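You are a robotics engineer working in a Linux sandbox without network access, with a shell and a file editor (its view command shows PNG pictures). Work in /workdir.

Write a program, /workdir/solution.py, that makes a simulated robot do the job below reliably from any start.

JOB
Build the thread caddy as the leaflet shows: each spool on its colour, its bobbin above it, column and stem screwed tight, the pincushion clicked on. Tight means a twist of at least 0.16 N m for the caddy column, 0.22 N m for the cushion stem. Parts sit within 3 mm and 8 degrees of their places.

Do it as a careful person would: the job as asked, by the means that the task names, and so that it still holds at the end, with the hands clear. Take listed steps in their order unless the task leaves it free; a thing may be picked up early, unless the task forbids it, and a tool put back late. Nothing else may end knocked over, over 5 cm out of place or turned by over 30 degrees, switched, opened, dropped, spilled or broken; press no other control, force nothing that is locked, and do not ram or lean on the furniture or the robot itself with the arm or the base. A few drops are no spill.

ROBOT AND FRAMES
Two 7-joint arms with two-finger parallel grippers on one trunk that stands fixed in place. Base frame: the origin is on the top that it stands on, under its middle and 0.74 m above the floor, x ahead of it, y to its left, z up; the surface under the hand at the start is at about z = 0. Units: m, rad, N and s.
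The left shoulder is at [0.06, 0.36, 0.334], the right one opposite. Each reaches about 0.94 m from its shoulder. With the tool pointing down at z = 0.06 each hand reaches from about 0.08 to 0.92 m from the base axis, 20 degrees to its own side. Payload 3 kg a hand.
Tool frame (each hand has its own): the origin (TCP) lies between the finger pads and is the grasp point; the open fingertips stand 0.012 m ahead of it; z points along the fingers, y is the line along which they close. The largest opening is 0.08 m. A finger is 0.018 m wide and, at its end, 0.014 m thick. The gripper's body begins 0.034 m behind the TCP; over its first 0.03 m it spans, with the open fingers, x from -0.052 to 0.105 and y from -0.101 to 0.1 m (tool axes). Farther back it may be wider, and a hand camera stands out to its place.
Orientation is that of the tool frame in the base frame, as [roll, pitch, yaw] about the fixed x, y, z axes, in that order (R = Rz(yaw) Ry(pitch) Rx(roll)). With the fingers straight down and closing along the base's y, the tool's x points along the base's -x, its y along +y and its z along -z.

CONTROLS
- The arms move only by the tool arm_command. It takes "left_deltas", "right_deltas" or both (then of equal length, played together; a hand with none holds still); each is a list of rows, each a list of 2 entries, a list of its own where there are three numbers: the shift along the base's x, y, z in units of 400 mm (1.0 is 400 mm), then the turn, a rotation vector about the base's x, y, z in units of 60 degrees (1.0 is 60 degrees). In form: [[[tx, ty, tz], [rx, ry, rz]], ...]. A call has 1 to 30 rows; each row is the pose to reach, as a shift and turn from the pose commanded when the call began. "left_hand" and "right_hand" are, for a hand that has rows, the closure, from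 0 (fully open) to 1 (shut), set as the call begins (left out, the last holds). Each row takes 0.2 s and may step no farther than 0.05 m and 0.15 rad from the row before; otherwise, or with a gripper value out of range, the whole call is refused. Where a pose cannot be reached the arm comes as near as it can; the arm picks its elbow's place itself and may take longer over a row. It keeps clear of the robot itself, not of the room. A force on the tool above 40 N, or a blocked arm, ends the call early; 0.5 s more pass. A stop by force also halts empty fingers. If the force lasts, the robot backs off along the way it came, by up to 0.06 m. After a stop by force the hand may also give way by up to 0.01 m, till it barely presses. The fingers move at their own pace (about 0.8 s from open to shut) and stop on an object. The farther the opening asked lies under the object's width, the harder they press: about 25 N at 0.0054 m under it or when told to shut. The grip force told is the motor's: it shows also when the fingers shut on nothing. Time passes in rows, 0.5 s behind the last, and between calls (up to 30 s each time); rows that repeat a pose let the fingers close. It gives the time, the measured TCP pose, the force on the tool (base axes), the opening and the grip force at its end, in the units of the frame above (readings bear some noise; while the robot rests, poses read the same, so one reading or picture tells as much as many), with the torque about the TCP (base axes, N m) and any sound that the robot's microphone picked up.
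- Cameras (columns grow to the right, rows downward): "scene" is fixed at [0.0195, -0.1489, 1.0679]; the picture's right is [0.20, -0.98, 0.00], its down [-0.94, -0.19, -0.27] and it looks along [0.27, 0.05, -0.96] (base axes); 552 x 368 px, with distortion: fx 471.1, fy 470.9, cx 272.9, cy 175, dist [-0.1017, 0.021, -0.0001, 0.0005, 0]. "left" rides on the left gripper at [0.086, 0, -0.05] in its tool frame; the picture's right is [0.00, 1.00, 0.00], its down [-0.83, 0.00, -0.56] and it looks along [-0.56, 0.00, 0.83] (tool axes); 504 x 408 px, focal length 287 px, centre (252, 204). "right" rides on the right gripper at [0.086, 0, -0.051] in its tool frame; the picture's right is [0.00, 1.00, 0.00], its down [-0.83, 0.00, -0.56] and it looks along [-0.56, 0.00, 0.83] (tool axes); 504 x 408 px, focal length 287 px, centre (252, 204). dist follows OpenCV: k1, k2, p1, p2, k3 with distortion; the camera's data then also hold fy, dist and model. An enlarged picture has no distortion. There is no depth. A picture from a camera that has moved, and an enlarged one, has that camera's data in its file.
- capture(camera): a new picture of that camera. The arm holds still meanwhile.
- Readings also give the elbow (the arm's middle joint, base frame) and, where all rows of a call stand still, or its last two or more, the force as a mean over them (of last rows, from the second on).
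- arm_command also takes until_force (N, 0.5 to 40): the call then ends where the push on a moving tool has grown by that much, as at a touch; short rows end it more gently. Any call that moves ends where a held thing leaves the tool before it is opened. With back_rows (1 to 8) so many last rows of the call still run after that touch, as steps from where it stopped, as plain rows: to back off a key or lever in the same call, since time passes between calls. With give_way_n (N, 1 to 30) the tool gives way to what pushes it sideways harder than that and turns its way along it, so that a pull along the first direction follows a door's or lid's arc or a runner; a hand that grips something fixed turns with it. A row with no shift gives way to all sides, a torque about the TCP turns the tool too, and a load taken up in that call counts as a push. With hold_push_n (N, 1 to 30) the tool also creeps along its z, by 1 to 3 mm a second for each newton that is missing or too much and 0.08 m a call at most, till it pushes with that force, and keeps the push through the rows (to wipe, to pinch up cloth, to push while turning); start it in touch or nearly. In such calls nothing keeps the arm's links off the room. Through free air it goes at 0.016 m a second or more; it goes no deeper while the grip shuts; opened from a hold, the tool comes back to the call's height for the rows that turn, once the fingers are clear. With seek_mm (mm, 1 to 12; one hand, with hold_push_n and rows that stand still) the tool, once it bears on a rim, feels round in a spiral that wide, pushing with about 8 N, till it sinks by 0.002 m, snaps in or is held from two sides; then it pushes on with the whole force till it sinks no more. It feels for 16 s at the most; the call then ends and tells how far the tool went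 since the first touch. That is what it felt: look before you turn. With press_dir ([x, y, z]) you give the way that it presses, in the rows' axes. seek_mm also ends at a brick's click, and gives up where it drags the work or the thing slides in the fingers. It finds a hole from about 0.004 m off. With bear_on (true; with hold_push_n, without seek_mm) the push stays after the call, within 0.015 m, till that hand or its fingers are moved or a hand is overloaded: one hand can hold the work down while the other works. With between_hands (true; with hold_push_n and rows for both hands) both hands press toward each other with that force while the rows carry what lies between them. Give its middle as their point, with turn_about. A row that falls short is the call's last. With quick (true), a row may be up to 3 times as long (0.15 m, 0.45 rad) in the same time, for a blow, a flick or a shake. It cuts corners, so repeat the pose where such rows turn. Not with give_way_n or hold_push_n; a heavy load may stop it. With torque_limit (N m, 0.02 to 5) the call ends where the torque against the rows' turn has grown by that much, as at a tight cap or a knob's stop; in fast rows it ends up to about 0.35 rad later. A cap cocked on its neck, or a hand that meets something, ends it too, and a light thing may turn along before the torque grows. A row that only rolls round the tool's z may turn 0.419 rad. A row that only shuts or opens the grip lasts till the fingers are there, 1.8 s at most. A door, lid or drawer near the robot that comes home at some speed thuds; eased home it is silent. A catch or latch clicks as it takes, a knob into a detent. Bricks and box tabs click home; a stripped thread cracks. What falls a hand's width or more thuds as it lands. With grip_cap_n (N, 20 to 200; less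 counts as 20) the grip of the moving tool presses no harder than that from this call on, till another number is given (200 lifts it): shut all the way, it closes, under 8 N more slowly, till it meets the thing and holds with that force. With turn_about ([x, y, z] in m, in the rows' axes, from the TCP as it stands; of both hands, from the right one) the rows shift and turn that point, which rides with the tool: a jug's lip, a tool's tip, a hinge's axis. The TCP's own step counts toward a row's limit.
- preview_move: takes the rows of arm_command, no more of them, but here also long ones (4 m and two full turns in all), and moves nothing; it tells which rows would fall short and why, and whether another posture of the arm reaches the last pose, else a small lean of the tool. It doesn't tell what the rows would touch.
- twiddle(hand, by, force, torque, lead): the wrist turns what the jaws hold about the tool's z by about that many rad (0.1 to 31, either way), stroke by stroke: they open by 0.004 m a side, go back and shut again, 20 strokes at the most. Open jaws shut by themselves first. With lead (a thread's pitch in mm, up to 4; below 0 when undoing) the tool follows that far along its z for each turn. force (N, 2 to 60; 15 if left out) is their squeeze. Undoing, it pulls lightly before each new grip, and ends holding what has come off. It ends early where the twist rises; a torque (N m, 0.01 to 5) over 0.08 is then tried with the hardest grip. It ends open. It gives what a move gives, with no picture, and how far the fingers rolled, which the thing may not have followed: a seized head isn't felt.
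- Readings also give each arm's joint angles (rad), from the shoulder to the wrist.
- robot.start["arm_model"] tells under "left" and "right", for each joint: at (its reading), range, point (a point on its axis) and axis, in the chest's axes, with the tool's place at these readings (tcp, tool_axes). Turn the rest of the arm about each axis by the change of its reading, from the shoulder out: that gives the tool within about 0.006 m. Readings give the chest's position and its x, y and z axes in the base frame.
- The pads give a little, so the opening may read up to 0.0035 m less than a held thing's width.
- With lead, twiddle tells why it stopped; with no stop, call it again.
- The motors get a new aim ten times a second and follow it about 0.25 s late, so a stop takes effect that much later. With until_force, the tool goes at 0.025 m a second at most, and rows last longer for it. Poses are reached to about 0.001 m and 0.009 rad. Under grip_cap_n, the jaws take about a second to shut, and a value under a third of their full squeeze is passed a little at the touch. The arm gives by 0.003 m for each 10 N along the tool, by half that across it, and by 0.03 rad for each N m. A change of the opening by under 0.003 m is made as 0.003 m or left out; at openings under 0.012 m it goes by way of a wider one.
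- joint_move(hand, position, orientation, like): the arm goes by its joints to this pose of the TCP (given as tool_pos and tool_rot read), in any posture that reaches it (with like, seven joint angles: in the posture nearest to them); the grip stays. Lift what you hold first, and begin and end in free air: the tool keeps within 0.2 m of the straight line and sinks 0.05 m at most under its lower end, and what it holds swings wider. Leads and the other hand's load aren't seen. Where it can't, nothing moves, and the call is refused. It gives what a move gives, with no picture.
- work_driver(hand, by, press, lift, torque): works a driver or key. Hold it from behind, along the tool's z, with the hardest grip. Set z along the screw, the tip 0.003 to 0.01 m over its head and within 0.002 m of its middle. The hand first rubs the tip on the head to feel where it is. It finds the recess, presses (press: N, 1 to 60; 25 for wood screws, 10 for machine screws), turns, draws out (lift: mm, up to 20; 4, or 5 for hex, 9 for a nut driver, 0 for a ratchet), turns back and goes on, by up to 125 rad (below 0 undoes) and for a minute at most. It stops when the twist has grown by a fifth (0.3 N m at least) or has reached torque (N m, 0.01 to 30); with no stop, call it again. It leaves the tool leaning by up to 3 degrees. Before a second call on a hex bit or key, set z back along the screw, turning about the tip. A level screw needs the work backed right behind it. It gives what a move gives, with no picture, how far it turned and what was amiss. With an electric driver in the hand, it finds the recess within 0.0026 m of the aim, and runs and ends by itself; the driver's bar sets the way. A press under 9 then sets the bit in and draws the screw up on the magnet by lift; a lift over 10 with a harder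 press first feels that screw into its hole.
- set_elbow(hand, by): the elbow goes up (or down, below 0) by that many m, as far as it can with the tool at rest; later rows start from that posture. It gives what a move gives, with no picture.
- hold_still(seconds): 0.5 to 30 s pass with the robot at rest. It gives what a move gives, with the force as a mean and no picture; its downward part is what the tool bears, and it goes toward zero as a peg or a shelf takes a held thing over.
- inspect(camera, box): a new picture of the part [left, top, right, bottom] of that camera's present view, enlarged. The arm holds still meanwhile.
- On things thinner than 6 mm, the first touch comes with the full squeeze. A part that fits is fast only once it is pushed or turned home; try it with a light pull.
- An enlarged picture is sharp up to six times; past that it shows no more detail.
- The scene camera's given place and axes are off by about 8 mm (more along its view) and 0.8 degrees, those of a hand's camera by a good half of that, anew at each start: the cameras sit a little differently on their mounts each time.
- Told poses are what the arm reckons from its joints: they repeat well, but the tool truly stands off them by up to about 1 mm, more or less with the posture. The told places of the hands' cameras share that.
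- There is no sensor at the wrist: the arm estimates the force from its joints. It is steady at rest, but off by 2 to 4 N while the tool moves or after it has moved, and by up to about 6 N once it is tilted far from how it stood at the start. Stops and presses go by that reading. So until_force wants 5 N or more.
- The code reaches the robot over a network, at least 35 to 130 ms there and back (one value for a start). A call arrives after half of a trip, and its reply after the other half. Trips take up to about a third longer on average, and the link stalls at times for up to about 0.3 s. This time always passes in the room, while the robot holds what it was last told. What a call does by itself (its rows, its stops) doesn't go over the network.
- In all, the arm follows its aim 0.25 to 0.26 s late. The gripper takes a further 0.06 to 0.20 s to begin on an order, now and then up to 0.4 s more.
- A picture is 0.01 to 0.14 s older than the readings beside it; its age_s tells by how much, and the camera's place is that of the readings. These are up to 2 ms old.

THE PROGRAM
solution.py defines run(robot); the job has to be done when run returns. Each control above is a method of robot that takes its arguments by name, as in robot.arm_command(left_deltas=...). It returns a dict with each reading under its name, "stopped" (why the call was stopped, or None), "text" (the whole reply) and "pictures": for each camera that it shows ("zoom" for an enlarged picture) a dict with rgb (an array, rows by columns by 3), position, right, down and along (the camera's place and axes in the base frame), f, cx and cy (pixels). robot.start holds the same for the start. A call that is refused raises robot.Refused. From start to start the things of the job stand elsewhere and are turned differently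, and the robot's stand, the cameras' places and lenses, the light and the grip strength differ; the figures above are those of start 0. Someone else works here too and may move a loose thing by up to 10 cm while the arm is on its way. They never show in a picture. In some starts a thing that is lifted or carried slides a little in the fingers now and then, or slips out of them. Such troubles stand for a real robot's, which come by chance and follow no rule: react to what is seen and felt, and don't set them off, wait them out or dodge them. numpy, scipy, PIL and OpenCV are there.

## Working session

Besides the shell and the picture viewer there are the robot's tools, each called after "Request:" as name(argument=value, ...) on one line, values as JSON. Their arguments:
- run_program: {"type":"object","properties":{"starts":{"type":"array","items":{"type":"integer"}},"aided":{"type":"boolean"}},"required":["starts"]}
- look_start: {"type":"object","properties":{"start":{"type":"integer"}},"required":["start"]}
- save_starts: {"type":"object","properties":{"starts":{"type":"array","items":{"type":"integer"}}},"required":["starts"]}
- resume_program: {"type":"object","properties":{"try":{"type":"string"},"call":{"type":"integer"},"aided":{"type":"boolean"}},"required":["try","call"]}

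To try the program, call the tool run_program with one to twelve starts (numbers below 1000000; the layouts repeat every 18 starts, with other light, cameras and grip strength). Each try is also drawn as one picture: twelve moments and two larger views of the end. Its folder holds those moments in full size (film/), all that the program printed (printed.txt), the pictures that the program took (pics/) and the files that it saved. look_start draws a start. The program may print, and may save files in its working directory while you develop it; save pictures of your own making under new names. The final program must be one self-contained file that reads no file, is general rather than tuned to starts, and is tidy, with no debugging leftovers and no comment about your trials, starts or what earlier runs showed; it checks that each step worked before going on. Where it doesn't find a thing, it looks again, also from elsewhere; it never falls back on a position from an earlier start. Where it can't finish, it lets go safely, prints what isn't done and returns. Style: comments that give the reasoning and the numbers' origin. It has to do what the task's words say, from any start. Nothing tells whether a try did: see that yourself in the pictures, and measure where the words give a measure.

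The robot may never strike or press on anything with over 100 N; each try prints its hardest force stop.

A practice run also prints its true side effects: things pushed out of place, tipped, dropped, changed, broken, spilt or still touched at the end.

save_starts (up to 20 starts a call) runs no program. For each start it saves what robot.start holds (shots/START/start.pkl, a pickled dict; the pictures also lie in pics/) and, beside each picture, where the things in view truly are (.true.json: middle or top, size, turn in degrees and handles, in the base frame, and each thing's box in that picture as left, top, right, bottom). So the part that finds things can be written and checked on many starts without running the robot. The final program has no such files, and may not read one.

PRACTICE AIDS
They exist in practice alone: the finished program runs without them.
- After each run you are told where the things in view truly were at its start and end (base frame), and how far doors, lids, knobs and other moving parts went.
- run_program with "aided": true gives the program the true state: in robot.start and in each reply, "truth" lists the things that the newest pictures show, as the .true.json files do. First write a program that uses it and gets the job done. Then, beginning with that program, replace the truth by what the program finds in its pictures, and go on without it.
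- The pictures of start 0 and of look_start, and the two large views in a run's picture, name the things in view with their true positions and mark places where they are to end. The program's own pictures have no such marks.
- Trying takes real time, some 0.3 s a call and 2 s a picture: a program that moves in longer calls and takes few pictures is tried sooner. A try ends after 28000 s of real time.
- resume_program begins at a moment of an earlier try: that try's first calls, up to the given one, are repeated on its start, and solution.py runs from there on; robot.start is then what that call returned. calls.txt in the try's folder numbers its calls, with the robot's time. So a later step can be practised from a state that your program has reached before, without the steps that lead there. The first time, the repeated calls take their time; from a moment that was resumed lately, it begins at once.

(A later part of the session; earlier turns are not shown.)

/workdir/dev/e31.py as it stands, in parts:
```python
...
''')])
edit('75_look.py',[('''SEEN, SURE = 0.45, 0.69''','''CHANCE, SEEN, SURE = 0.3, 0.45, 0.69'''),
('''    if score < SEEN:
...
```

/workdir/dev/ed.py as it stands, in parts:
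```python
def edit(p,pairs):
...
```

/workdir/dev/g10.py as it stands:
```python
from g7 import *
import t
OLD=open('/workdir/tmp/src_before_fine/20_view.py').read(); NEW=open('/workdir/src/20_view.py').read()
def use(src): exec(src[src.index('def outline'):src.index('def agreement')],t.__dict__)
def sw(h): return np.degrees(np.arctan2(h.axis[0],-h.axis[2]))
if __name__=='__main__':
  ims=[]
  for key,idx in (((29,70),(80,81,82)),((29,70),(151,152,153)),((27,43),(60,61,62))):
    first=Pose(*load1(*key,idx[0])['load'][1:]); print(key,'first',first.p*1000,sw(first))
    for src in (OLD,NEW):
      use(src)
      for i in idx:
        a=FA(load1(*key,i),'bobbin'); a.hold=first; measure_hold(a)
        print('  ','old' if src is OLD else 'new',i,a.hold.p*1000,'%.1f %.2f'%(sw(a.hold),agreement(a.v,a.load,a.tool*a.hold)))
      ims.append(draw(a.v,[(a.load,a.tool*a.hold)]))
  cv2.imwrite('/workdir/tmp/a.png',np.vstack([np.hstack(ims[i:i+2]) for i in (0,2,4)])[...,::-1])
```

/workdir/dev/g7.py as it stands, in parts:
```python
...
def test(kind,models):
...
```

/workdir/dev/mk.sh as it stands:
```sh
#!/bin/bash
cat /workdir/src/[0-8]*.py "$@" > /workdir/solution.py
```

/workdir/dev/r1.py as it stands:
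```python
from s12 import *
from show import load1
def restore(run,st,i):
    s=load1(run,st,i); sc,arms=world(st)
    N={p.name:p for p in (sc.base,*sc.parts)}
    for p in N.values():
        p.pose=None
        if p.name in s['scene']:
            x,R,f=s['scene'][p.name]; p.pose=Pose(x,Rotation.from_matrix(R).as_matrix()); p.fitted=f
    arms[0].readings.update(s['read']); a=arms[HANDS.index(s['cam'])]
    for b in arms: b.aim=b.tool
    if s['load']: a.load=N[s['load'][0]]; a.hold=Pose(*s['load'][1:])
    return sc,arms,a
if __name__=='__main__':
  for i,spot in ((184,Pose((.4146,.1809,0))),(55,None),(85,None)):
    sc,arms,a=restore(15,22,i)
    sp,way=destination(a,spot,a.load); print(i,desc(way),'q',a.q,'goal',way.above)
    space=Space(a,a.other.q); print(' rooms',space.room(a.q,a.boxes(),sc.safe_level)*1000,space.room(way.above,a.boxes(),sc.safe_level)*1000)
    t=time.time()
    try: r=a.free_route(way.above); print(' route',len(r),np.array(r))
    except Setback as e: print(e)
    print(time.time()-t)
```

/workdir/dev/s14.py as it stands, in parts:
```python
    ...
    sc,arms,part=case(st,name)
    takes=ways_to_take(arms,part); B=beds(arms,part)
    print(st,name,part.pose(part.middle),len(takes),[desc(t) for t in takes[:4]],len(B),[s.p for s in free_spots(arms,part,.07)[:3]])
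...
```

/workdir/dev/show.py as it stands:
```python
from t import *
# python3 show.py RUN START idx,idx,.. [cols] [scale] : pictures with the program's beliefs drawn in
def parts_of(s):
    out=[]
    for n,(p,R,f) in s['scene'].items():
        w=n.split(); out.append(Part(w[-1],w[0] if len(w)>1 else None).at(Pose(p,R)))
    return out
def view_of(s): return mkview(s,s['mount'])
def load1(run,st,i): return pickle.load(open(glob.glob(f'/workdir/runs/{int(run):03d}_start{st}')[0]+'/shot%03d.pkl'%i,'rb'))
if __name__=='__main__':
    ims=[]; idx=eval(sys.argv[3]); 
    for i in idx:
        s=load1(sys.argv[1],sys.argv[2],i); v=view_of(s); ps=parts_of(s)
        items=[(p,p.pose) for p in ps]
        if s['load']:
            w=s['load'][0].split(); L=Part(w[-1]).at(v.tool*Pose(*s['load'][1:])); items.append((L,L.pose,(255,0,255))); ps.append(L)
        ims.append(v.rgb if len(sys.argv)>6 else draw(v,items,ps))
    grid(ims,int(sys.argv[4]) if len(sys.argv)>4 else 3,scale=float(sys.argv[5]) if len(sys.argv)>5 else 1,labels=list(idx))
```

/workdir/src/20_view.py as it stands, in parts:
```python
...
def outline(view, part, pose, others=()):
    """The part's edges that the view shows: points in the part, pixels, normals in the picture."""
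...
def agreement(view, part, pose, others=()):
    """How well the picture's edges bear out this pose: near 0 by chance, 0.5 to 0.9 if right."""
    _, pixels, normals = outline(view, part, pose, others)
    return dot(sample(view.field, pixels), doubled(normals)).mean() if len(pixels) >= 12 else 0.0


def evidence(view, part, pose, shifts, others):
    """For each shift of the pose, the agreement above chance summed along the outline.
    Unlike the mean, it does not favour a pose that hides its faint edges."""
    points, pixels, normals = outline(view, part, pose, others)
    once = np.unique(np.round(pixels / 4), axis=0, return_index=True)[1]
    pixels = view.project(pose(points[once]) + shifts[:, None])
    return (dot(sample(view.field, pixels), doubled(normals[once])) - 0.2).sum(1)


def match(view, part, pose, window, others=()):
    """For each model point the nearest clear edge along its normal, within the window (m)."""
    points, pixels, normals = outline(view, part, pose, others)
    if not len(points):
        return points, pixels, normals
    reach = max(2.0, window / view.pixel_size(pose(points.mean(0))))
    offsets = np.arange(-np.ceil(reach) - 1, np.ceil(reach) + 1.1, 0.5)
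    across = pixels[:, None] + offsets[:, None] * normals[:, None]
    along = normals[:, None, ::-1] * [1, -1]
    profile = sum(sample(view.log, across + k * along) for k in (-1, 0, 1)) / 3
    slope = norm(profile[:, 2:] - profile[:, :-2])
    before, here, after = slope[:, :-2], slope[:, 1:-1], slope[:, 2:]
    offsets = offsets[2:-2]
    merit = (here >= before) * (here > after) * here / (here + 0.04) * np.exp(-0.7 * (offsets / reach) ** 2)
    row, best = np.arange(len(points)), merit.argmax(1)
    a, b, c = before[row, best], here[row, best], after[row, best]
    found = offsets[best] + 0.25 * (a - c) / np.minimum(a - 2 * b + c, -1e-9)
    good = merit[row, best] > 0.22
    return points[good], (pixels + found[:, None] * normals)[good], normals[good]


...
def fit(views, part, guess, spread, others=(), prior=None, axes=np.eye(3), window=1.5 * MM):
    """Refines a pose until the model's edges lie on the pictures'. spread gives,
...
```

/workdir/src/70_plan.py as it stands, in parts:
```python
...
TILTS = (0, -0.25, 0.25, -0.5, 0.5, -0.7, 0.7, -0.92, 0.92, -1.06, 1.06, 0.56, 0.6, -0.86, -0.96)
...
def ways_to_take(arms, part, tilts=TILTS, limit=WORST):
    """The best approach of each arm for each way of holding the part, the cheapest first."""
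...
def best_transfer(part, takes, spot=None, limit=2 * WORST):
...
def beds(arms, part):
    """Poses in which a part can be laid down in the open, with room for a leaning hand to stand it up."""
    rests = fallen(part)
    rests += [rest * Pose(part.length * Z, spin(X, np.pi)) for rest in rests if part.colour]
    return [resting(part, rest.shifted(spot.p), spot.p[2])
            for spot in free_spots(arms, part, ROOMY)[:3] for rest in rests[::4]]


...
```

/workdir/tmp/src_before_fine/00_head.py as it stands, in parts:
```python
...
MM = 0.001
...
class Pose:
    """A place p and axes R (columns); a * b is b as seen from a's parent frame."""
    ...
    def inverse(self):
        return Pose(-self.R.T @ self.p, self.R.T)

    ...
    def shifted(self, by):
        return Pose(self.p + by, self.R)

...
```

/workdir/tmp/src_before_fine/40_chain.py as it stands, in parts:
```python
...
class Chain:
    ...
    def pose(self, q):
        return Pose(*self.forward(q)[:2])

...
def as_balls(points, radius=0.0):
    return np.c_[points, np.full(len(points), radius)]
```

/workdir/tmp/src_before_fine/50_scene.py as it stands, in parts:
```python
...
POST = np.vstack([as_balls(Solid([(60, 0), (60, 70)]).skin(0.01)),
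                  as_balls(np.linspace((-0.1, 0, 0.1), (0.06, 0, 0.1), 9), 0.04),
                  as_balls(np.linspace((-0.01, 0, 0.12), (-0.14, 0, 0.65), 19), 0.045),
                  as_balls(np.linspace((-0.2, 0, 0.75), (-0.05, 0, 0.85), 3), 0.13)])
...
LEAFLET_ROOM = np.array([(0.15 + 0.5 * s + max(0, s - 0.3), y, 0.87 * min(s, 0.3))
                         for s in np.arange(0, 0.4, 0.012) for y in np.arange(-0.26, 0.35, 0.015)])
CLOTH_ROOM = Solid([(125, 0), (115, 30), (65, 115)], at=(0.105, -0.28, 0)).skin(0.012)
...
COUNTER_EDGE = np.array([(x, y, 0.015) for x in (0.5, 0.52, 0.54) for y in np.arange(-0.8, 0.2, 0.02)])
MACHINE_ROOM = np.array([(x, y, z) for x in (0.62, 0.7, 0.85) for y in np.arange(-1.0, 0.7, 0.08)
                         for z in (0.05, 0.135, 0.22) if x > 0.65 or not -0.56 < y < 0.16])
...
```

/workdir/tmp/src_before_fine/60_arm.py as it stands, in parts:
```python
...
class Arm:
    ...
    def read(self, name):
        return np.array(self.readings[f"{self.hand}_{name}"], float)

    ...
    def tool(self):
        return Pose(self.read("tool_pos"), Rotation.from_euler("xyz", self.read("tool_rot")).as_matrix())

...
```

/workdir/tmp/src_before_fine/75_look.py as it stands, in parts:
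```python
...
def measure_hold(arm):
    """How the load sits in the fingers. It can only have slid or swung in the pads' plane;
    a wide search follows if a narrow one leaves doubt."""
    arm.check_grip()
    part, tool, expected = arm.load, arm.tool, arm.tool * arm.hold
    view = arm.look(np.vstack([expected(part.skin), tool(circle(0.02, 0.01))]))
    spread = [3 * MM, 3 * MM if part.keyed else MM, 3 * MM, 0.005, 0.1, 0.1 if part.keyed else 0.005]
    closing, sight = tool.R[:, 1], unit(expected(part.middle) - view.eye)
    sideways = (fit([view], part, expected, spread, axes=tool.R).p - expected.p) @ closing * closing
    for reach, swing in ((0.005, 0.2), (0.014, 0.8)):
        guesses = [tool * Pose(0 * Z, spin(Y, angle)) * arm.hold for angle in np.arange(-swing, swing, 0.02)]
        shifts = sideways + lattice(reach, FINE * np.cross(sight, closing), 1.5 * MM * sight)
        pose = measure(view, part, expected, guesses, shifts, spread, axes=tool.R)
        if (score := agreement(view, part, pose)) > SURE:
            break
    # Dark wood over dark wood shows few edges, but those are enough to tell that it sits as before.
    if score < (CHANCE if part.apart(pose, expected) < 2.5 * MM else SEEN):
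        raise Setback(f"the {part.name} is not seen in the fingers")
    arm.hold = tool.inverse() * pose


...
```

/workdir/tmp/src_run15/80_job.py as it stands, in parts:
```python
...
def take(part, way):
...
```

View /workdir/tmp/a.png

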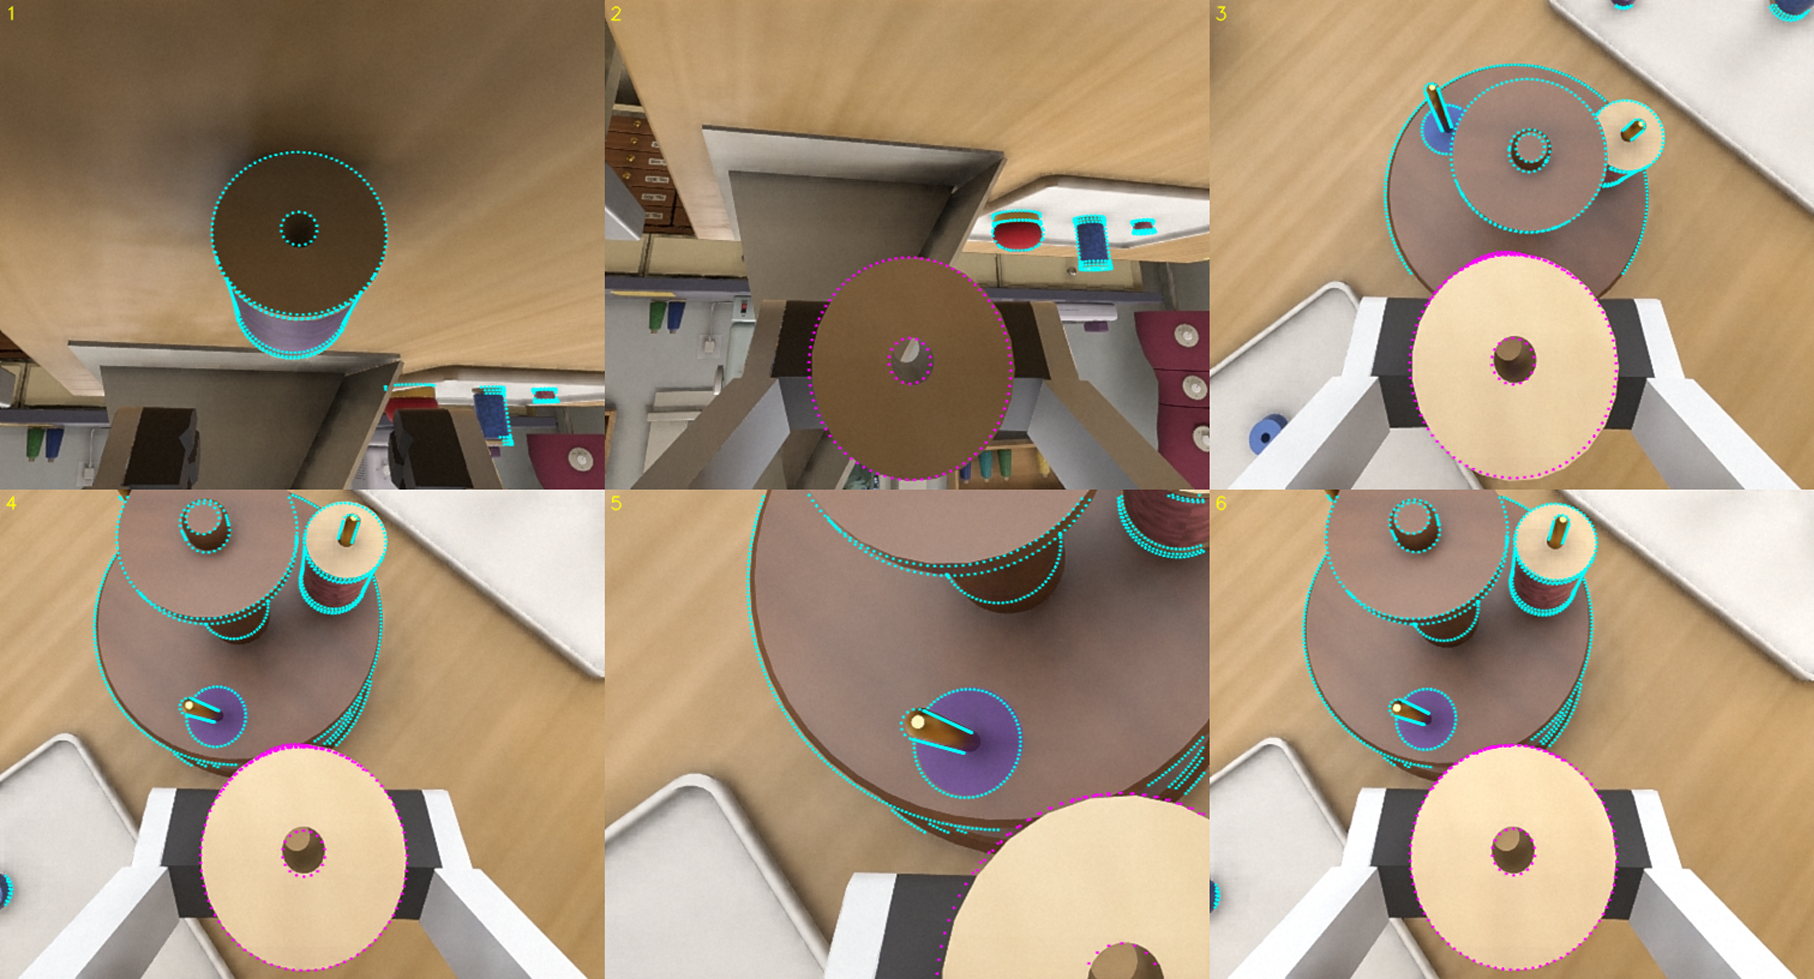

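```bash
cd /workdir/dev; sed -i 's/((27,43),(60,61,62))/((27,43),(61,62))/' g10.py; grep -n "shot 5[5-9]\|shot 6[0-4]" -A1 ../runs/027_start43/log.txt | head -40; OMP_NUM_THREADS=1 timeout 300 python3 g10.py
```

```text
340:  shot 55 f 474
341-  HOLD 0.82 [0.84 0.63 45.58 | sw -0.3 side -0.6]
--
344:  shot 56 f 474
345-  HOLD 0.79 [0.74 0.26 45.16 | sw -0.3 side -0.6]
346:  shot 57 f 689
347-  ANCHOR 0.77 [241.4 254.8 -0.2 | ax 0.0 0.0 | yaw 5.9]
--
358:  shot 58 f 1018
359-  SEAT 0.85 [-0.21  0.14  0.13] [188.7 249.4 21.8 | ax 0.0 0.0 | yaw 5.9]
--
370:  shot 59 f 709
371-  LOCATE 0.90 teal bobbin [175.3 586.6 4.4 | ax 0.0 0.0 | yaw 0.4]
--
374:  shot 60 f 504
375-  LOCATE 0.74 teal bobbin [175.3 587.1 3.9 | ax 0.0 0.0 | yaw 0.4]
--
381:  shot 61 f 534
382-  HOLD 0.74 [10.32 -0.48 14.59 | sw -32.7 side 0.1]
--
389:  shot 62 f 530
390-  HOLD 0.65 [11.19 -0.67 13.60 | sw -30.5 side 0.1]
--
405:  shot 63 f 1033
406-  LOCATE 0.91 teal bobbin [512.3 11.2 0.0 | ax -0.0 0.0 | yaw -110.0]
--
409:  shot 64 f 576
410-  LOCATE 0.87 teal bobbin [511.8 11.3 0.3 | ax -0.0 0.0 | yaw -110.0]
(29, 70) first [10.21  0.05 14.33] -34.37788528439821
   old 80 [10.5  -0.65 13.13] -31.7 0.75
   old 81 [10.01 -0.49 14.2 ] -33.8 0.81
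   old 82 [10.33 -0.38 14.35] -34.0 0.77
   new 80 [10.5  -0.66 13.14] -31.7 0.76
   new 81 [10.01 -0.5  14.19] -33.8 0.79
   new 82 [-0.74  0.41  5.8 ] -28.2 0.79
(29, 70) first [10.18 -0.07 14.92] -34.49209318337972
   old 151 [11.32 -0.47 12.82] -30.6 0.61
   old 152 [ 9.8  -0.2  14.53] -34.3 0.85
   old 153 [11.02 -0.47 13.15] -30.1 0.61
   new 151 [11.33 -0.47 12.82] -30.6 0.61
   new 152 [ 9.78 -0.19 14.54] -34.2 0.84
   new 153 [11.01 -0.45 13.15] -30.1 0.62
(27, 43) first [10.17 -0.09 14.91] -34.377640025155266
   old 61 [10.39 -0.49 14.54] -32.7 0.69
   old 62 [11.28 -0.54 13.31] -29.4 0.57
   new 61 [10.35 -0.48 14.57] -32.7 0.70
   new 62 [11.34 -0.54 13.29] -29.4 0.58
```

View /workdir/tmp/a.png

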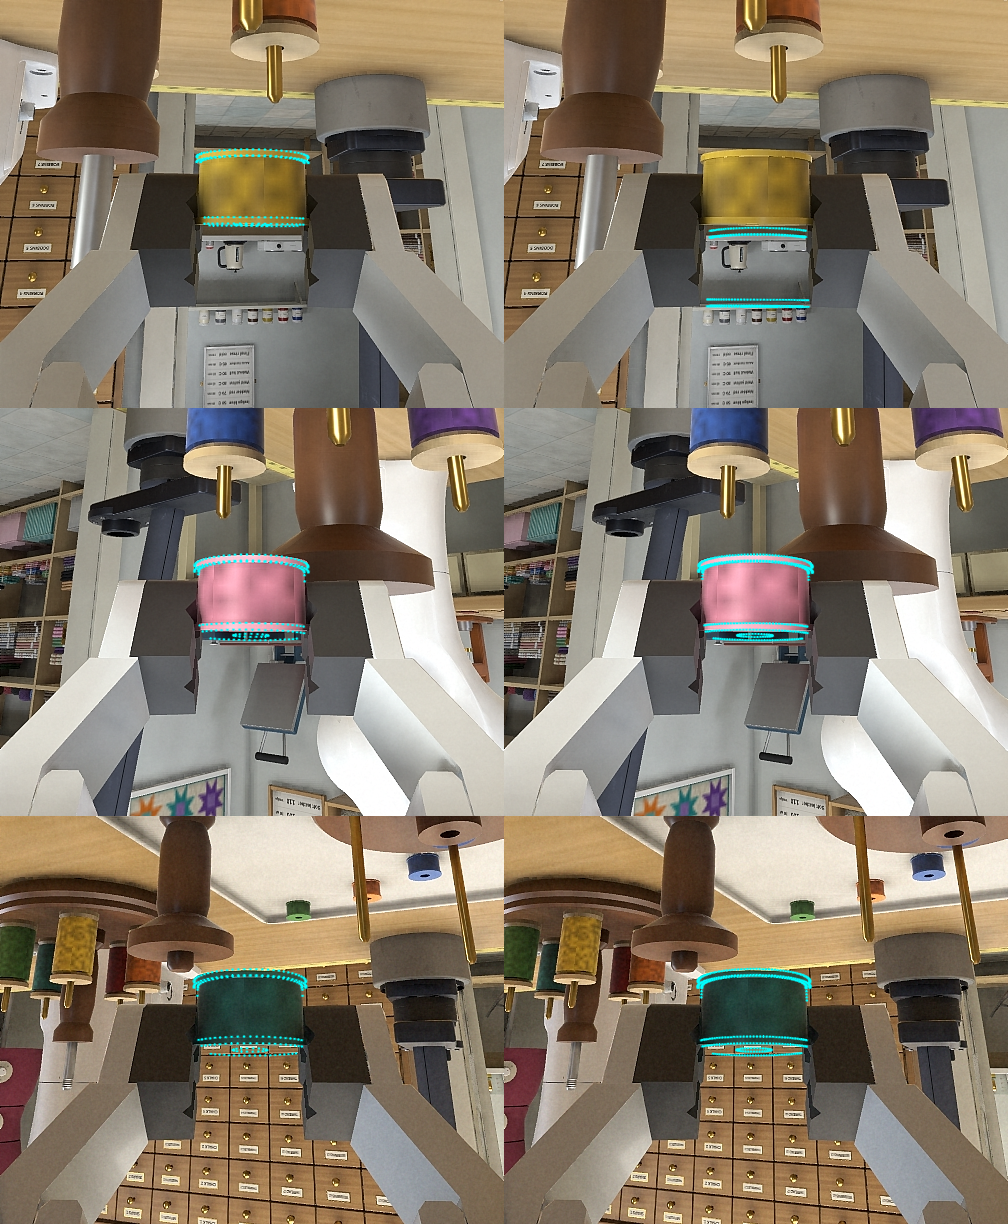

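```bash
cd /workdir/dev; cat > /tmp/e.py <<'E'
import sys; sys.path.insert(0,'.')
from ed import edit
edit('75_look.py',[("((0.005, 0.2), (0.014, 0.8)):","((0.005, 0.2), (min(0.014, part.length / 2), 0.8)):")])
E
python3 /tmp/e.py; cat > g11.py <<'E'
import sys,time
from g7 import *
import t
NEW=open('/workdir/src/20_view.py').read()
src=NEW.replace("- 0.2).sum(1)",f"- {sys.argv[1]}).sum(1)"); assert src!=NEW or sys.argv[1]=='0.2'
exec(src[src.index('def evidence'):src.index('def match')],t.__dict__)
for k in sys.argv[2:]: print(sys.argv[1],k); test(k,dict(old=None))
E
export OMP_NUM_THREADS=1; (timeout 560 python3 g11.py 0.3 bobbin spool stem column cushion tier > /tmp/a.txt 2>&1 &) ; timeout 560 python3 g11.py 0.4 bobbin spool stem column cushion tier > /tmp/b.txt 2>&1; sleep 10; cat /tmp/a.txt /tmp/b.txt
```

```text
0.3 bobbin
172
old median [ 0.13 -0.09  0.86] std [0.42 0.85 0.06] q90 [0.6  0.95 0.91] min sc 0.5846659000078956 
   (29, 70, 82) yellow bobbin (1.6 0.8 -5.3)
   (29, 70, 153) pink bobbin (1.4 1.0 -4.4)
   (27, 43, 62) teal bobbin (1.6 0.7 -4.9)
   (27, 45, 64) teal bobbin (-1.9 -1.2 0.2)
0.3 spool
177
old median [0.09 0.05 0.81] std [0.44 0.27 0.05] q90 [0.62 0.31 0.86] min sc 0.5499570399288036 
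   (27, 40, 237) pink spool (-2.8 0.4 1.9)
   (27, 45, 36) green spool (-1.5 0.3 0.3)
0.3 stem
20
old median [0.28 0.01 0.7 ] std [0.4  0.27 0.06] q90 [0.81 0.28 0.75] min sc 0.5257386195546371 
0.3 column
20
old median [0.74 0.59 0.73] std [0.45 0.17 0.04] q90 [1.22 0.77 0.78] min sc 0.6522211982493109 
   (29, 63, 20) column (1.4 0.7 0.6)
   (29, 69, 20) column (1.4 1.1 0.3)
0.3 cushion
19
old median [ 0.15 -0.34  0.88] std [0.42 0.4  0.06] q90 [0.62 0.98 0.89] min sc 0.7085583716896611 
0.3 tier
20
old median [-0.1  -0.09  0.87] std [0.89 0.77 0.05] q90 [0.63 0.36 0.92] min sc 0.7428984314452091 
   (29, 59, 115) tier (-4.0 -3.1 -3.6)
0.4 bobbin
172
old median [ 0.13 -0.09  0.86] std [0.42 0.85 0.06] q90 [0.6  0.95 0.91] min sc 0.5846659000078956 
   (29, 70, 82) yellow bobbin (1.6 0.8 -5.3)
   (29, 70, 153) pink bobbin (1.4 1.0 -4.4)
   (27, 43, 62) teal bobbin (1.6 0.7 -4.9)
   (27, 45, 64) teal bobbin (-1.9 -1.2 0.2)
0.4 spool
177
old median [0.09 0.05 0.81] std [0.44 0.27 0.05] q90 [0.62 0.31 0.86] min sc 0.5499570399288036 
   (27, 40, 237) pink spool (-2.8 0.4 1.9)
   (27, 45, 36) green spool (-1.5 0.3 0.3)
0.4 stem
20
old median [0.28 0.01 0.7 ] std [0.4  0.27 0.06] q90 [0.81 0.28 0.75] min sc 0.5257386195546371 
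0.4 column
20
old median [0.78 0.59 0.73] std [0.45 0.15 0.04] q90 [1.22 0.77 0.78] min sc 0.6522211982493109 
   (29, 63, 20) column (1.4 0.7 0.6)
   (29, 69, 20) column (1.4 1.1 0.3)
0.4 cushion
19
old median [ 0.15 -0.34  0.88] std [0.42 0.4  0.06] q90 [0.62 0.98 0.89] min sc 0.7085583716896611 
0.4 tier
20
old median [-0.1  -0.12  0.87] std [0.88 0.76 0.05] q90 [0.63 0.36 0.92] min sc 0.7428984314452091 
   (29, 59, 115) tier (-4.0 -3.1 -3.6)
```

```bash
cd /workdir/dev; cat > g12.py <<'E'
from g10 import *
def measure(view, part, expected, guesses, shifts, spread, others=(), axes=np.eye(3)):
    rated = []
    for guess in guesses:
        merits = evidence(view, part, guess, shifts, others)
        rated.append((merits.max(), guess.shifted(shifts[merits.argmax()])))
    starts = [expected, *(pose for _, pose in sorted(rated, key=lambda r: -r[0])[:4])]
    poses = [fit([view], part, start, spread, others, expected, axes, 0.8 * MM) for start in starts]
    merits = [evidence(view, part, pose, np.zeros((1, 3)), others)[0] for pose in poses]
    for p,m in zip(poses,merits):
        h=view.tool.inverse()*p; px=outline(view,part,p)[1]; print('     ',h.p*1000,'%.1f ev %.1f ag %.2f n %d/%d'%(sw(h),m,agreement(view,part,p),len(np.unique(np.round(px/4),axis=0)),len(px)))
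    merits[0] *= 1.04
    print()
    return poses[np.argmax(merits)]
t.measure=measure
for key,i0,i in (((29,70),80,82),((29,70),151,153),((27,43),61,62),((27,45),62,64)):
    first=Pose(*load1(*key,i0)['load'][1:]); print(key,'first',first.p*1000,sw(first))
    a=FA(load1(*key,i),'bobbin'); a.hold=first; measure_hold(a)
E
OMP_NUM_THREADS=1 timeout 300 python3 g12.py
```

```text
(29, 70) first [10.21  0.05 14.33] -34.37788528439821
      [11.76 -0.23 13.19] -34.8 ev 60.9 ag 0.66 n 124/347
      [10.82 -0.36 13.94] -34.3 ev 72.9 ag 0.76 n 120/326
      [10.13 -0.38 14.51] -33.9 ev 72.7 ag 0.78 n 117/315
      [11.33 -0.43 12.56] -29.1 ev 89.1 ag 0.59 n 183/354
      [10.96 -0.43 12.81] -29.0 ev 86.3 ag 0.60 n 177/341

      [11.76 -0.23 13.19] -34.8 ev 60.9 ag 0.66 n 124/347
      [10.82 -0.36 13.94] -34.3 ev 72.9 ag 0.76 n 120/326
      [10.13 -0.38 14.51] -33.9 ev 72.7 ag 0.78 n 117/315
      [11.33 -0.43 12.56] -29.1 ev 89.1 ag 0.59 n 183/354
      [10.96 -0.43 12.81] -29.0 ev 86.3 ag 0.60 n 177/341

(29, 70) first [10.18 -0.07 14.92] -34.49209318337972
      [11.7  -0.41 13.49] -35.0 ev 75.8 ag 0.76 n 130/345
      [11.77 -0.45 13.43] -35.0 ev 71.3 ag 0.75 n 128/346
      [11.02 -0.46 13.14] -30.1 ev 90.8 ag 0.62 n 176/340
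      [11.01 -0.45 13.15] -30.1 ev 91.4 ag 0.62 n 177/340
      [11.77 -0.45 13.44] -35.0 ev 71.4 ag 0.75 n 128/346

      [11.7  -0.41 13.49] -35.0 ev 75.8 ag 0.76 n 130/345
      [11.77 -0.45 13.43] -35.0 ev 71.3 ag 0.75 n 128/346
      [11.02 -0.46 13.14] -30.1 ev 90.8 ag 0.62 n 176/340
      [11.01 -0.45 13.15] -30.1 ev 91.4 ag 0.62 n 177/340
      [11.77 -0.45 13.44] -35.0 ev 71.4 ag 0.75 n 128/346

(27, 43) first [10.17 -0.09 14.91] -34.377640025155266
      [10.54 -0.51 14.73] -33.5 ev 73.1 ag 0.63 n 139/321
      [11.34 -0.54 13.29] -29.4 ev 91.0 ag 0.58 n 177/348
      [10.36 -0.33 15.24] -35.4 ev 63.7 ag 0.65 n 117/331
      [11.03 -0.56 13.73] -30.5 ev 84.1 ag 0.60 n 157/337
      [10.24 -0.4  15.33] -35.3 ev 60.9 ag 0.65 n 116/326

      [10.54 -0.51 14.73] -33.5 ev 73.1 ag 0.63 n 139/321
      [11.34 -0.54 13.29] -29.4 ev 91.0 ag 0.58 n 177/348
      [10.36 -0.33 15.24] -35.4 ev 63.7 ag 0.65 n 117/331
      [11.03 -0.56 13.73] -30.5 ev 84.1 ag 0.60 n 157/337
      [10.24 -0.4  15.33] -35.3 ev 60.9 ag 0.65 n 116/326

(27, 45) first [-0.21 -0.27 14.62] 0.11459156853329157
      [ 1.69  0.06 13.61] -1.8 ev 109.7 ag 0.79 n 188/272
      [-2.09 -0.07 15.79] -0.1 ev 119.5 ag 0.89 n 174/264
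      [-2.1  -0.07 15.79] -0.1 ev 119.5 ag 0.89 n 174/264
      [ 1.72  0.08 13.59] -1.8 ev 110.9 ag 0.79 n 188/272
      [-2.1  -0.07 15.79] -0.1 ev 119.5 ag 0.89 n 174/264
```

```bash
cd /workdir/dev; cat f8.py | head -30; OMP_NUM_THREADS=1 timeout 500 python3 f8.py 29 2>&1 | tail -30; ./mk.sh trace.py x30.py
```

```text
# replays the survey of earlier runs with the present finder
from r1 import *
from show import view_of
for run,st in [(27,s) for s in (36,38,40,42,43,45,46,53)]+[(29,s) for s in (55,57,59,62,65,68,70,66,67,69,63,58)]:
    D=pickle.load(open(f'../runs/{run:03d}_start{st}/state.pkl','rb'))
    S=[load1(run,st,i) for i in range(8)]; sc=Scene(FakeRobot(st).start)
    V=[mkview(s,np.zeros(6)) for s in S]; t=time.process_time(); sc.find_caddy(V); e0=norm(sc.base.pose.p-D['parts']['base'][0])
    for v in V: v.set_mount(D['mounts'][HANDS.index(v.hand)])
    sc.base.pose=Pose(*D['parts']['base'][:2]); sc.find_surroundings(V); sc.find_parts(V)
    print(st,'base %.1f'%(e0*1000),'trays',len(sc.trays),'missing',[p.name for p in sc.parts if p.pose is None],'max diff %.1f'%max(norm(p.pose.p-D['parts'][p.name][0])*1000 for p in sc.things()),'%.0fs'%(time.process_time()-t),flush=True)
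36 base 2.8 trays 2 missing [] max diff 0.5 16s
38 base 5.2 trays 2 missing [] max diff 0.3 16s
40 base 6.0 trays 2 missing [] max diff 0.5 15s
42 base 1.9 trays 2 missing [] max diff 0.3 15s
43 base 1.5 trays 2 missing [] max diff 0.3 15s
45 base 7.8 trays 2 missing [] max diff 1.0 15s
46 base 4.6 trays 2 missing [] max diff 0.3 15s
53 base 5.8 trays 2 missing [] max diff 0.2 15s
55 base 2.3 trays 2 missing [] max diff 0.4 15s
57 base 5.6 trays 2 missing [] max diff 0.3 16s
59 base 3.1 trays 2 missing [] max diff 0.3 16s
62 base 4.4 trays 2 missing [] max diff 0.3 16s
65 base 2.9 trays 2 missing [] max diff 0.7 16s
68 base 2.4 trays 2 missing [] max diff 0.3 16s
70 base 5.2 trays 2 missing [] max diff 0.6 16s
66 base 6.1 trays 2 missing [] max diff 0.3 16s
67 base 3.6 trays 2 missing [] max diff 0.3 16s
69 base 2.6 trays 2 missing [] max diff 0.5 16s
63 base 7.0 trays 2 missing [] max diff 0.5 17s
58 base 9.1 trays 2 missing [] max diff 0.7 15s
```

Request:
resume_program(try="029_start59", call=741)

```text
start 59: the program ran to its end; ended at 1658 s after 197 calls; force stops 0; side effects: none; picture: runs/031_start59/film.png
truly, at the start (base frame, m): caddy tier middle [0.389, -0.233, 0.043], turned -104.0 degrees; silk spool middle [0.297, -0.203, 0.029], turned 137.0 degrees; silk bobbin middle [0.28, 0.316, 0.01], turned -92.0 degrees; silk spool middle [0.453, 0.259, 0.029], turned -92.0 degrees; silk bobbin middle [0.32, -0.09, 0.01], turned -151.0 degrees; silk spool middle [0.384, 0.415, 0.029], turned -92.0 degrees; silk spool middle [0.378, 0.259, 0.029], turned -92.0 degrees; silk bobbin middle [0.279, -0.08, 0.01], turned -104.0 degrees; silk spool middle [0.39, -0.108, 0.029], turned -104.0 degrees; silk bobbin middle [0.259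, 0.376, 0.01], turned -5.0 degrees; silk spool middle [0.381, 0.337, 0.029], turned -92.0 degrees; silk bobbin middle [0.282, -0.127, 0.01], turned 51.0 degrees; silk spool middle [0.301, 0.4, 0.029], turned 98.0 degrees; silk bobbin middle [0.278, 0.261, 0.01], turned -92.0 degrees; silk spool middle [0.329, 0.272, 0.029], turned 23.0 degrees; silk bobbin middle [0.32, 0.334, 0.01], turned 8.0 degrees
truly, at the end (base frame, m): caddy tier middle [0.311, 0.079, 0.149], turned -91.0 degrees; silk bobbin middle [0.258, 0.082, 0.078], turned -63.0 degrees; silk spool middle [0.292, 0.03, 0.047], turned 155.0 degrees; silk spool middle [0.352, 0.047, 0.047], turned 5.0 degrees; silk spool middle [0.355, 0.109, 0.047], turned 136.0 degrees; silk bobbin middle [0.355, 0.109, 0.078], turned -38.0 degrees; silk spool middle [0.297, 0.13, 0.047], turned -166.0 degrees; silk bobbin middle [0.296, 0.13, 0.078], turned 71.0 degrees; silk spool middle [0.266, 0.081, 0.145], turned -120.0 degrees; silk bobbin middle [0.266, 0.081, 0.176], turned -167.0 degrees; silk spool middle [0.332, 0.04, 0.145], turned 155.0 degrees; silk spool middle [0.334, 0.117, 0.145], turned -9.0 degrees; silk bobbin middle [0.335, 0.117, 0.176], turned 21.0 degrees; caddy column middle [0.311, 0.079, 0.083], turned 79.0 degrees; cushion stem middle [0.311, 0.079, 0.179], turned 123.0 degrees; pincushion middle [0.311, 0.079, 0.231], turned -161.0 degrees
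[]
```

```bash
cd /workdir/dev; python3 sm.py 31; grep -v "^  shot\|rows\|joint_move" ../runs/031_start59/log.txt | cut -c1-200 | head -120
```

```text
## 031_start59
purple spool    43s L0.88 H0.79/3 A0.81/1 S0.98 0.1 -0.5 0.9    feel 0.5 0.2 0.3 0.6 Fxy 2 Fz 1 N:r 2.41   
blue spool      38s L0.79 H0.81/3 A0.81/1 S0.92 0.1 0.2 0.2     feel 0.0 -0.1 0.4 0.4 Fxy 3 Fz 2 N:r 1.20   
pink bobbin     28s L0.71 H0.85/3 A0.77/1 S0.73 0.6 0.0 0.8     feel 0.3 0.9 0.4 0.8 Fxy 3 Fz 2 N:r 1.06   
purple bobbin   36s L0.87 H0.79/3 A0.79/1 S0.89 0.1 -0.0 0.6    feel 0.0 0.4 0.4 0.5 Fxy 3 Fz 2 N:r 1.01   
blue bobbin     34s L0.88 H0.89/3 A0.79/1 S0.93 0.3 0.6 0.5     feel 0.3 0.4 -0.1 0.3 Fxy 3 Fz 2 N:r 1.08   
cushion         52s L0.83 H0.88/3 A0.77/1 S  -                  feel -0.1 -0.1 0.5 Fxy 11 Fz 25 N:l 0.34  snap 
====  purple spool
  wall 4 cpu 0
  PLAN purple spool ('purple spool', 'r 1.23 hd  105 p 0.60 d0', 'r 2.39 hd  -61 p -0.97 d0', 'None') 3.6s
  c1 t1383 r arm_c {'right_hand': 0.5125} -> [ 247.  -791.   712.9] gap 38.9 F[-1.6  1.7 -1.3] g0  
  c2 t1385 r joint  -> [ 585.6 -570.9  651.1] gap 38.9 F[-0.8  0.6  0.9] g0  
  c3 t1388 r joint  -> [ 744.6 -283.3  406.6] gap 38.9 F[-0.3  1.6  0.4] g0  
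  c4 t1389 r joint  -> [672.6 -20.8 158.5] gap 38.9 F[ 1.4 -1.  -1.2] g0  
  c5 t1391 r joint  -> [673.6 -20.1 118. ] gap 38.9 F[-0.8  1.  -0.9] g0  
  LOCATE 0.88 purple spool [667.3 4.1 14.8 | ax 13.9 -55.6 | yaw 103.4]
  c8 t1396 r arm_c {'until_force': 7} -> [673.5 -20.2  54.6] gap 38.9 F[-0.1  0.1  0. ] g0  
  FEEL left 0.5
  LOCATE 0.88 purple spool [667.3 4.3 15.1 | ax 13.8 -55.6 | yaw 103.4]
  c10 t1398 r arm_c  -> [673.6 -20.   46.6] gap 38.9 F[ 0.8  0.5 -0.5] g0  
  c11 t1399 r arm_c {'until_force': 7} -> [673.1 -19.6  18.8] gap 38.9 F[ 1.5  1.2 -0.9] g0  
  FEEL left 0.2
  c12 t1400 r arm_c {'right_hand': 1.0} -> [673.1 -19.8  18.6] gap 28.3 F[ 1.5  1.3 -0.9] g33  
  c13 t1402 r arm_c  -> [672.8 -20.3 118. ] gap 28.3 F[ 0.5  1.2 -2.1] g33  
  HOLD 0.79 [-18.08 -0.37 17.45 | sw 54.5 side 0.1]
  DEST None r 2.41 hd  -51 p -0.95 d0
  c15 t1404 r joint  -> [672.5 -20.1 158.2] gap 28.3 F[ 1.4  0.9 -0.6] g33  
  c16 t1406 r joint  -> [507.1  32.6 241.2] gap 28.3 F[ 0.9  0.1 -1.6] g33  
  c17 t1409 r joint  -> [334.4  36.9 308.2] gap 28.3 F[ 0.4  0.2 -1.9] g33  
  c18 t1410 r joint  -> [334.7  36.9 267.9] gap 28.3 F[-0.1  0.8 -0.4] g33  
  HOLD 0.98 [-17.78 0.04 17.30 | sw 55.1 side 0.1]
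  LOOKOUT [40.  0.  0.]
  c21 t1412 r arm_c  -> [374.5  36.2 237.6] gap 28.3 F[ 0.1  0.  -0.6] g34  
  HOLD 0.97 [-18.12 0.19 17.53 | sw 55.1 side 0.1]
  ANCHOR 0.81 [310.7 79.7 109.5 | ax 0.0 0.0 | yaw -1.3]
  c24 t1415 r arm_c  -> [334.1  37.  237.4] gap 28.3 F[ 1.7  0.2 -2.6] g33  
  c26 t1416 r arm_c  -> [334.4  37.  215.5] gap 28.3 F[ 0.8  1.1 -1.1] g33  
  c27 t1418 r arm_c {'until_force': 7} -> [334.1  36.9 204.7] gap 28.3 F[ 1.1  0.9 -2.3] g33  
  FEEL left 0.3
  c28 t1421 r arm_c {'until_force': 7} -> [334.7  36.8 145. ] gap 28.3 F[-0.4  1.1  0.2] g34  
  FEEL left 0.6
  c29 t1422 r arm_c {'right_hand': 0.5125} -> [334.6  36.8 144.9] gap 39.2 F[-0.3  1.3 -1.7] g0  
  c30 t1423 r arm_c  -> [334.1  36.6 212.7] gap 39.2 F[ 0.6  1.2 -2.4] g0  
  c31 t1424 r arm_c  -> [334.2  36.7 212.3] gap 39.2 F[ 0.6  1.1 -2.4] g0  
  SEAT 0.98 [ 0.15 -0.45  0.95] [332.3 40.2 119.5 | ax 0.0 0.0 | yaw -1.3]
  c33 t1426 r arm_c  -> [334.7  36.7 268.2] gap 39.2 F[ 0.2  0.1 -2.1] g0  
#### staging blue spool
no staging
====  blue spool
  wall 139 cpu 10
  PLAN blue spool ('blue spool', 'r 0.54 hd -150 p -0.25 d0', 'r 1.19 hd -177 p -0.25 d0', 'None') 1.0s
  c34 t1429 r arm_c {'right_hand': 0.5125} -> [334.4  36.7 268.2] gap 39.2 F[ 0.7  0.6 -1.8] g0  
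  c35 t1430 r joint  -> [334.2  37.  308.4] gap 39.2 F[ 1.1  0.7 -2.5] g0  
  c36 t1433 r joint  -> [395.  158.  233.1] gap 39.2 F[-0.5  1.1 -2.1] g0  
  c37 t1436 r joint  -> [381.  336.9 169.8] gap 39.2 F[0.2 0.3 0.4] g0  
  c38 t1437 r joint  -> [381.3 337.3 130.2] gap 39.2 F[0.4 0.6 0.1] g0  
  LOCATE 0.79 blue spool [380.1 336.7 4.2 | ax 0.0 0.0 | yaw -3.9]
  c41 t1440 r arm_c {'until_force': 7} -> [380.2 336.4  79.2] gap 39.2 F[ 0.5  1.5 -0.3] g0  
  FEEL left 0.0
  LOCATE 0.79 blue spool [380.3 336.6 4.5 | ax 0.0 0.0 | yaw -3.9]
  c43 t1441 r arm_c  -> [380.3 337.   71.3] gap 39.2 F[0.3 0.8 0.3] g0  
  c44 t1443 r arm_c {'until_force': 7} -> [380.2 336.7  49.4] gap 39.2 F[-0.6  2.6  0.6] g0  
  FEEL left -0.1
  c45 t1444 r arm_c {'right_hand': 1.0} -> [380.3 336.7  49.7] gap 28.3 F[-0.4  2.3  0.9] g33  
  c46 t1446 r arm_c  -> [380.4 336.4 129.2] gap 28.3 F[ 0.5  1.5 -0.3] g33  
  HOLD 0.86 [-11.24 -0.23 43.44 | sw 14.3 side 0.4]
  DEST None r 1.20 hd -178 p -0.25 d0
  c48 t1447 r joint  -> [380.  336.2 169. ] gap 28.3 F[-0.1  1.3 -1.2] g33  
  c49 t1449 r joint  -> [327.6 227.1 277.8] gap 28.3 F[-0.9  1.6 -0.5] g32  
  c50 t1451 r joint  -> [265.8  80.3 317.4] gap 28.3 F[-1.   2.8  0.5] g32  
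  c51 t1452 r joint  -> [266.2  80.6 276.8] gap 28.3 F[-2.   0.7  1.4] g33  
  HOLD 0.82 [-10.96 -0.13 43.28 | sw 14.4 side 0.5]
  LOOKOUT [-17.32  10.     0.  ]
  c54 t1453 r arm_c  -> [247.8  91.  257.3] gap 28.3 F[-0.6  0.   0.9] g32  
  HOLD 0.81 [-11.03 -0.11 43.35 | sw 14.4 side 0.5]
  ANCHOR 0.81 [310.4 79.6 110.4 | ax 0.0 0.0 | yaw -1.3]
  c57 t1456 r arm_c  -> [266.   80.8 257.1] gap 28.3 F[-1.8  2.2  0.3] g33  
  c59 t1457 r arm_c  -> [265.5  80.9 235.8] gap 28.3 F[-0.3  1.8  0.6] g33  
  c60 t1460 r arm_c {'until_force': 7} -> [265.4  80.9 225.5] gap 28.3 F[-1.3  0.3 -0.5] g33  
  FEEL left 0.4
  c61 t1463 r arm_c {'until_force': 7} -> [265.5  81.  165.5] gap 28.3 F[-2.   1.7  1.5] g33  
  FEEL left 0.4
  c62 t1464 r arm_c {'right_hand': 0.5125} -> [265.4  81.  165.4] gap 39.2 F[-2.1  1.8  1.2] g0  
  c63 t1465 r arm_c  -> [265.4  80.3 233.3] gap 39.2 F[-0.6  1.9 -0.5] g0  
  LOOKOUT [-34.64  20.     0.  ]
  c64 t1466 r arm_c  -> [230.3 101.2 233.4] gap 39.2 F[-0.2  1.4  0.2] g0  
  SEAT 0.92 [0.07 0.16 0.16] [265.4 80.6 120.4 | ax 0.0 0.0 | yaw -1.3]
  c66 t1467 r arm_c  -> [230.7 100.7 277.6] gap 39.2 F[0.  1.2 0. ] g0  
#### staging pink bobbin
no staging
====  pink bobbin
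  wall 245 cpu 20
  PLAN pink bobbin ('pink bobbin', 'r 0.53 hd -130 p 0.25 d0', 'r 1.05 hd -116 p 0.25 d0', 'None') 4.1s
  c67 t1478 r arm_c {'right_hand': 0.61875} -> [230.5 100.8 277.5] gap 30.2 F[0.  1.1 0. ] g0  
  c68 t1480 r joint  -> [293.9 260.  220.5] gap 30.2 F[-0.9  0.   0.1] g0  
  c69 t1482 r joint  -> [318.9 335.   81.2] gap 30.2 F[-3.3  1.1  0.5] g0  
  LOCATE 0.71 pink bobbin [319.4 334.4 4.7 | ax 0.0 0.0 | yaw 5.1]
  c72 t1484 r arm_c {'until_force': 7} -> [319.  334.7  41.7] gap 30.2 F[-2.4  0.7  1. ] g0  
  FEEL left 0.3
  LOCATE 0.71 pink bobbin [319.3 334.3 4.8 | ax 0.0 0.0 | yaw 5.1]
  c74 t1485 r arm_c  -> [319.1 334.7  33.7] gap 30.2 F[-2.4  0.7  0.2] g0  
  c75 t1487 r arm_c {'until_force': 7} -> [319.  334.4  22.5] gap 30.2 F[-1.8  0.9  0.2] g0  
  FEEL left 0.9
  c76 t1488 r arm_c {'right_hand': 1.0} -> [318.9 334.3  22.2] gap 19.3 F[-1.2  0.8  0.9] g32  
  c77 t1489 r arm_c  -> [319.5 334.3  81.2] gap 19.3 F[-0.3  0.  -0.8] g34  
  HOLD 0.85 [4.45 0.04 16.16 | sw -14.3 side 0.2]
  DEST None r 1.06 hd -117 p 0.25 d0
  c79 t1491 r joint  -> [342.3 251.2 184.8] gap 19.3 F[-1.2  0.8 -0.2] g33  
  c80 t1493 r joint  -> [333.4 117.8 250.2] gap 19.3 F[-1.   1.1  0. ] g33  
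  HOLD 0.88 [4.78 0.22 16.54 | sw -14.5 side 0.2]
  c83 t1494 r arm_c  -> [333.4 117.6 230.2] gap 19.3 F[-1.5  0.8  0.3] g33  
  HOLD 0.86 [4.88 0.04 16.15 | sw -14.2 side 0.2]
  ANCHOR 0.77 [310.5 79.7 110.4 | ax 0.0 0.0 | yaw -1.5]
  c87 t1498 r arm_c  -> [333.9 117.2 208.8] gap 19.3 F[-2.4  1.4  1. ] g33  
  c88 t1500 r arm_c {'until_force': 7} -> [333.9 117.8 197.6] gap 19.3 F[-0.9 -1.2  1.2] g33  
  FEEL left 0.4
  c89 t1502 r arm_c {'until_force': 7} -> [333.5 117.4 188. ] gap 19.3 F[-1.6  1.7  1.8] g33  
  FEEL left 0.8
  c90 t1503 r arm_c {'right_hand': 0.61875} -> [333.4 117.5 187.5] gap 30.2 F[-1.7  2.   0.3] g0  
  c91 t1504 r arm_c  -> [333.3 117.3 228.1] gap 30.2 F[-2.2  1.8  1.4] g0  
  c92 t1504 r arm_c  -> [333.5 117.4 227.9] gap 30.2 F[-2.2  1.6  1.1] g0  
  SEAT 0.73 [0.56 0.01 0.78] [334.0 118.0 170.4 | ax 0.0 0.0 | yaw -1.5]
  c94 t1506 r arm_c  -> [333.  117.1 250.2] gap 30.2 F[-2.6  0.8 -1. ] g0  
#### staging purple bobbin
no staging
====  purple bobbin
  wall 348 cpu 33
```

```bash
cd /workdir/dev; cat r1.py; cat > g13.py <<'E'
from r1 import *
job=restore(29,59,176); sc=job.scene
sc.fixed=np.vstack([POST,as_balls(sc.table(COUNTER_EDGE),.015),as_balls(sc.table(MACHINE_ROOM),.15),as_balls(sc.trays[0].pose(LEAFLET_ROOM),3*MM),as_balls(sc.trays[1].pose(CLOTH_ROOM),3*MM)])
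for part in sc.parts:
    if part.fitted or not part.colour or part.pose.lies: continue
    takes=ways_to_take(job.arms,part,TILTS[3:])
    B=beds(job.arms,part)
    T=next(filter(None,(best_transfer(part,takes,b) for b in B)),None)
    print(part.name,len(takes),len(B),T and (T.cost,np.pi-T.take.tool.lean,np.pi-T.put.tool.lean,T.spot.p))
E
OMP_NUM_THREADS=1 timeout 500 python3 g13.py
```

```text
from s12 import *
from show import load1
def restore(run,st,i):
    s=load1(run,st,i); sc,arms=world(st)
    N={p.name:p for p in (sc.base,*sc.parts)}
    for p in N.values():
        p.pose=None
        if p.name in s['scene']:
            x,R,f=s['scene'][p.name]; p.pose=Pose(x,Rotation.from_matrix(R).as_matrix()); p.fitted=f
    arms[0].readings.update(s['read']); a=arms[HANDS.index(s['cam'])]
    for b in arms: b.aim=b.tool
    if s['load']: a.load=N[s['load'][0]]; a.hold=Pose(*s['load'][1:])
    return sc,arms,a
if __name__=='__main__':
  for i,spot in ((184,Pose((.4146,.1809,0))),(55,None),(85,None)):
    sc,arms,a=restore(15,22,i)
    sp,way=destination(a,spot,a.load); print(i,desc(way),'q',a.q,'goal',way.above)
    space=Space(a,a.other.q); print(' rooms',space.room(a.q,a.boxes(),sc.safe_level)*1000,space.room(way.above,a.boxes(),sc.safe_level)*1000)
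    t=time.time()
    try: r=a.free_route(way.above); print(' route',len(r),np.array(r))
    except Setback as e: print(e)
    print(time.time()-t)Traceback (most recent call last):
  File "/workdir/dev/g13.py", line 2, in <module>
    job=restore(29,59,176); sc=job.scene
                               ^^^^^^^^^
AttributeError: 'tuple' object has no attribute 'scene'
```

```bash
cd /workdir/dev; sed -i 's/job=restore(29,59,176); sc=job.scene/sc,arms,a=restore(29,59,176); a.load=None; sc.table=sc.base.pose/; s/job.arms/arms/g' g13.py; OMP_NUM_THREADS=1 timeout 500 python3 g13.py
```

```text
blue spool 20 27 None
pink bobbin 68 27 None
purple bobbin 62 27 None
blue bobbin 86 27 None
```

```bash
cd /workdir/dev; sed -i 's/B=beds(arms,part)/B=[b.shifted(h*Z) for h in (.004,.008,.014) for b in beds(arms,part)[:9]]/' g13.py; OMP_NUM_THREADS=1 timeout 500 python3 g13.py
```

```text
blue spool 20 27 None
pink bobbin 68 27 (np.float64(7.715628718966508), np.float64(0.6000000000000001), np.float64(0.9707963267948965), array([ 0.56, -0.02,  0.01]))
purple bobbin 62 27 (np.float64(5.892116080978136), np.float64(0.6000000000000001), np.float64(0.9707963267948965), array([ 0.56, -0.02,  0.01]))
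blue bobbin 86 27 (np.float64(5.091031637842189), np.float64(0.6000000000000001), np.float64(0.9707963267948965), array([ 0.56, -0.02,  0.01]))
```

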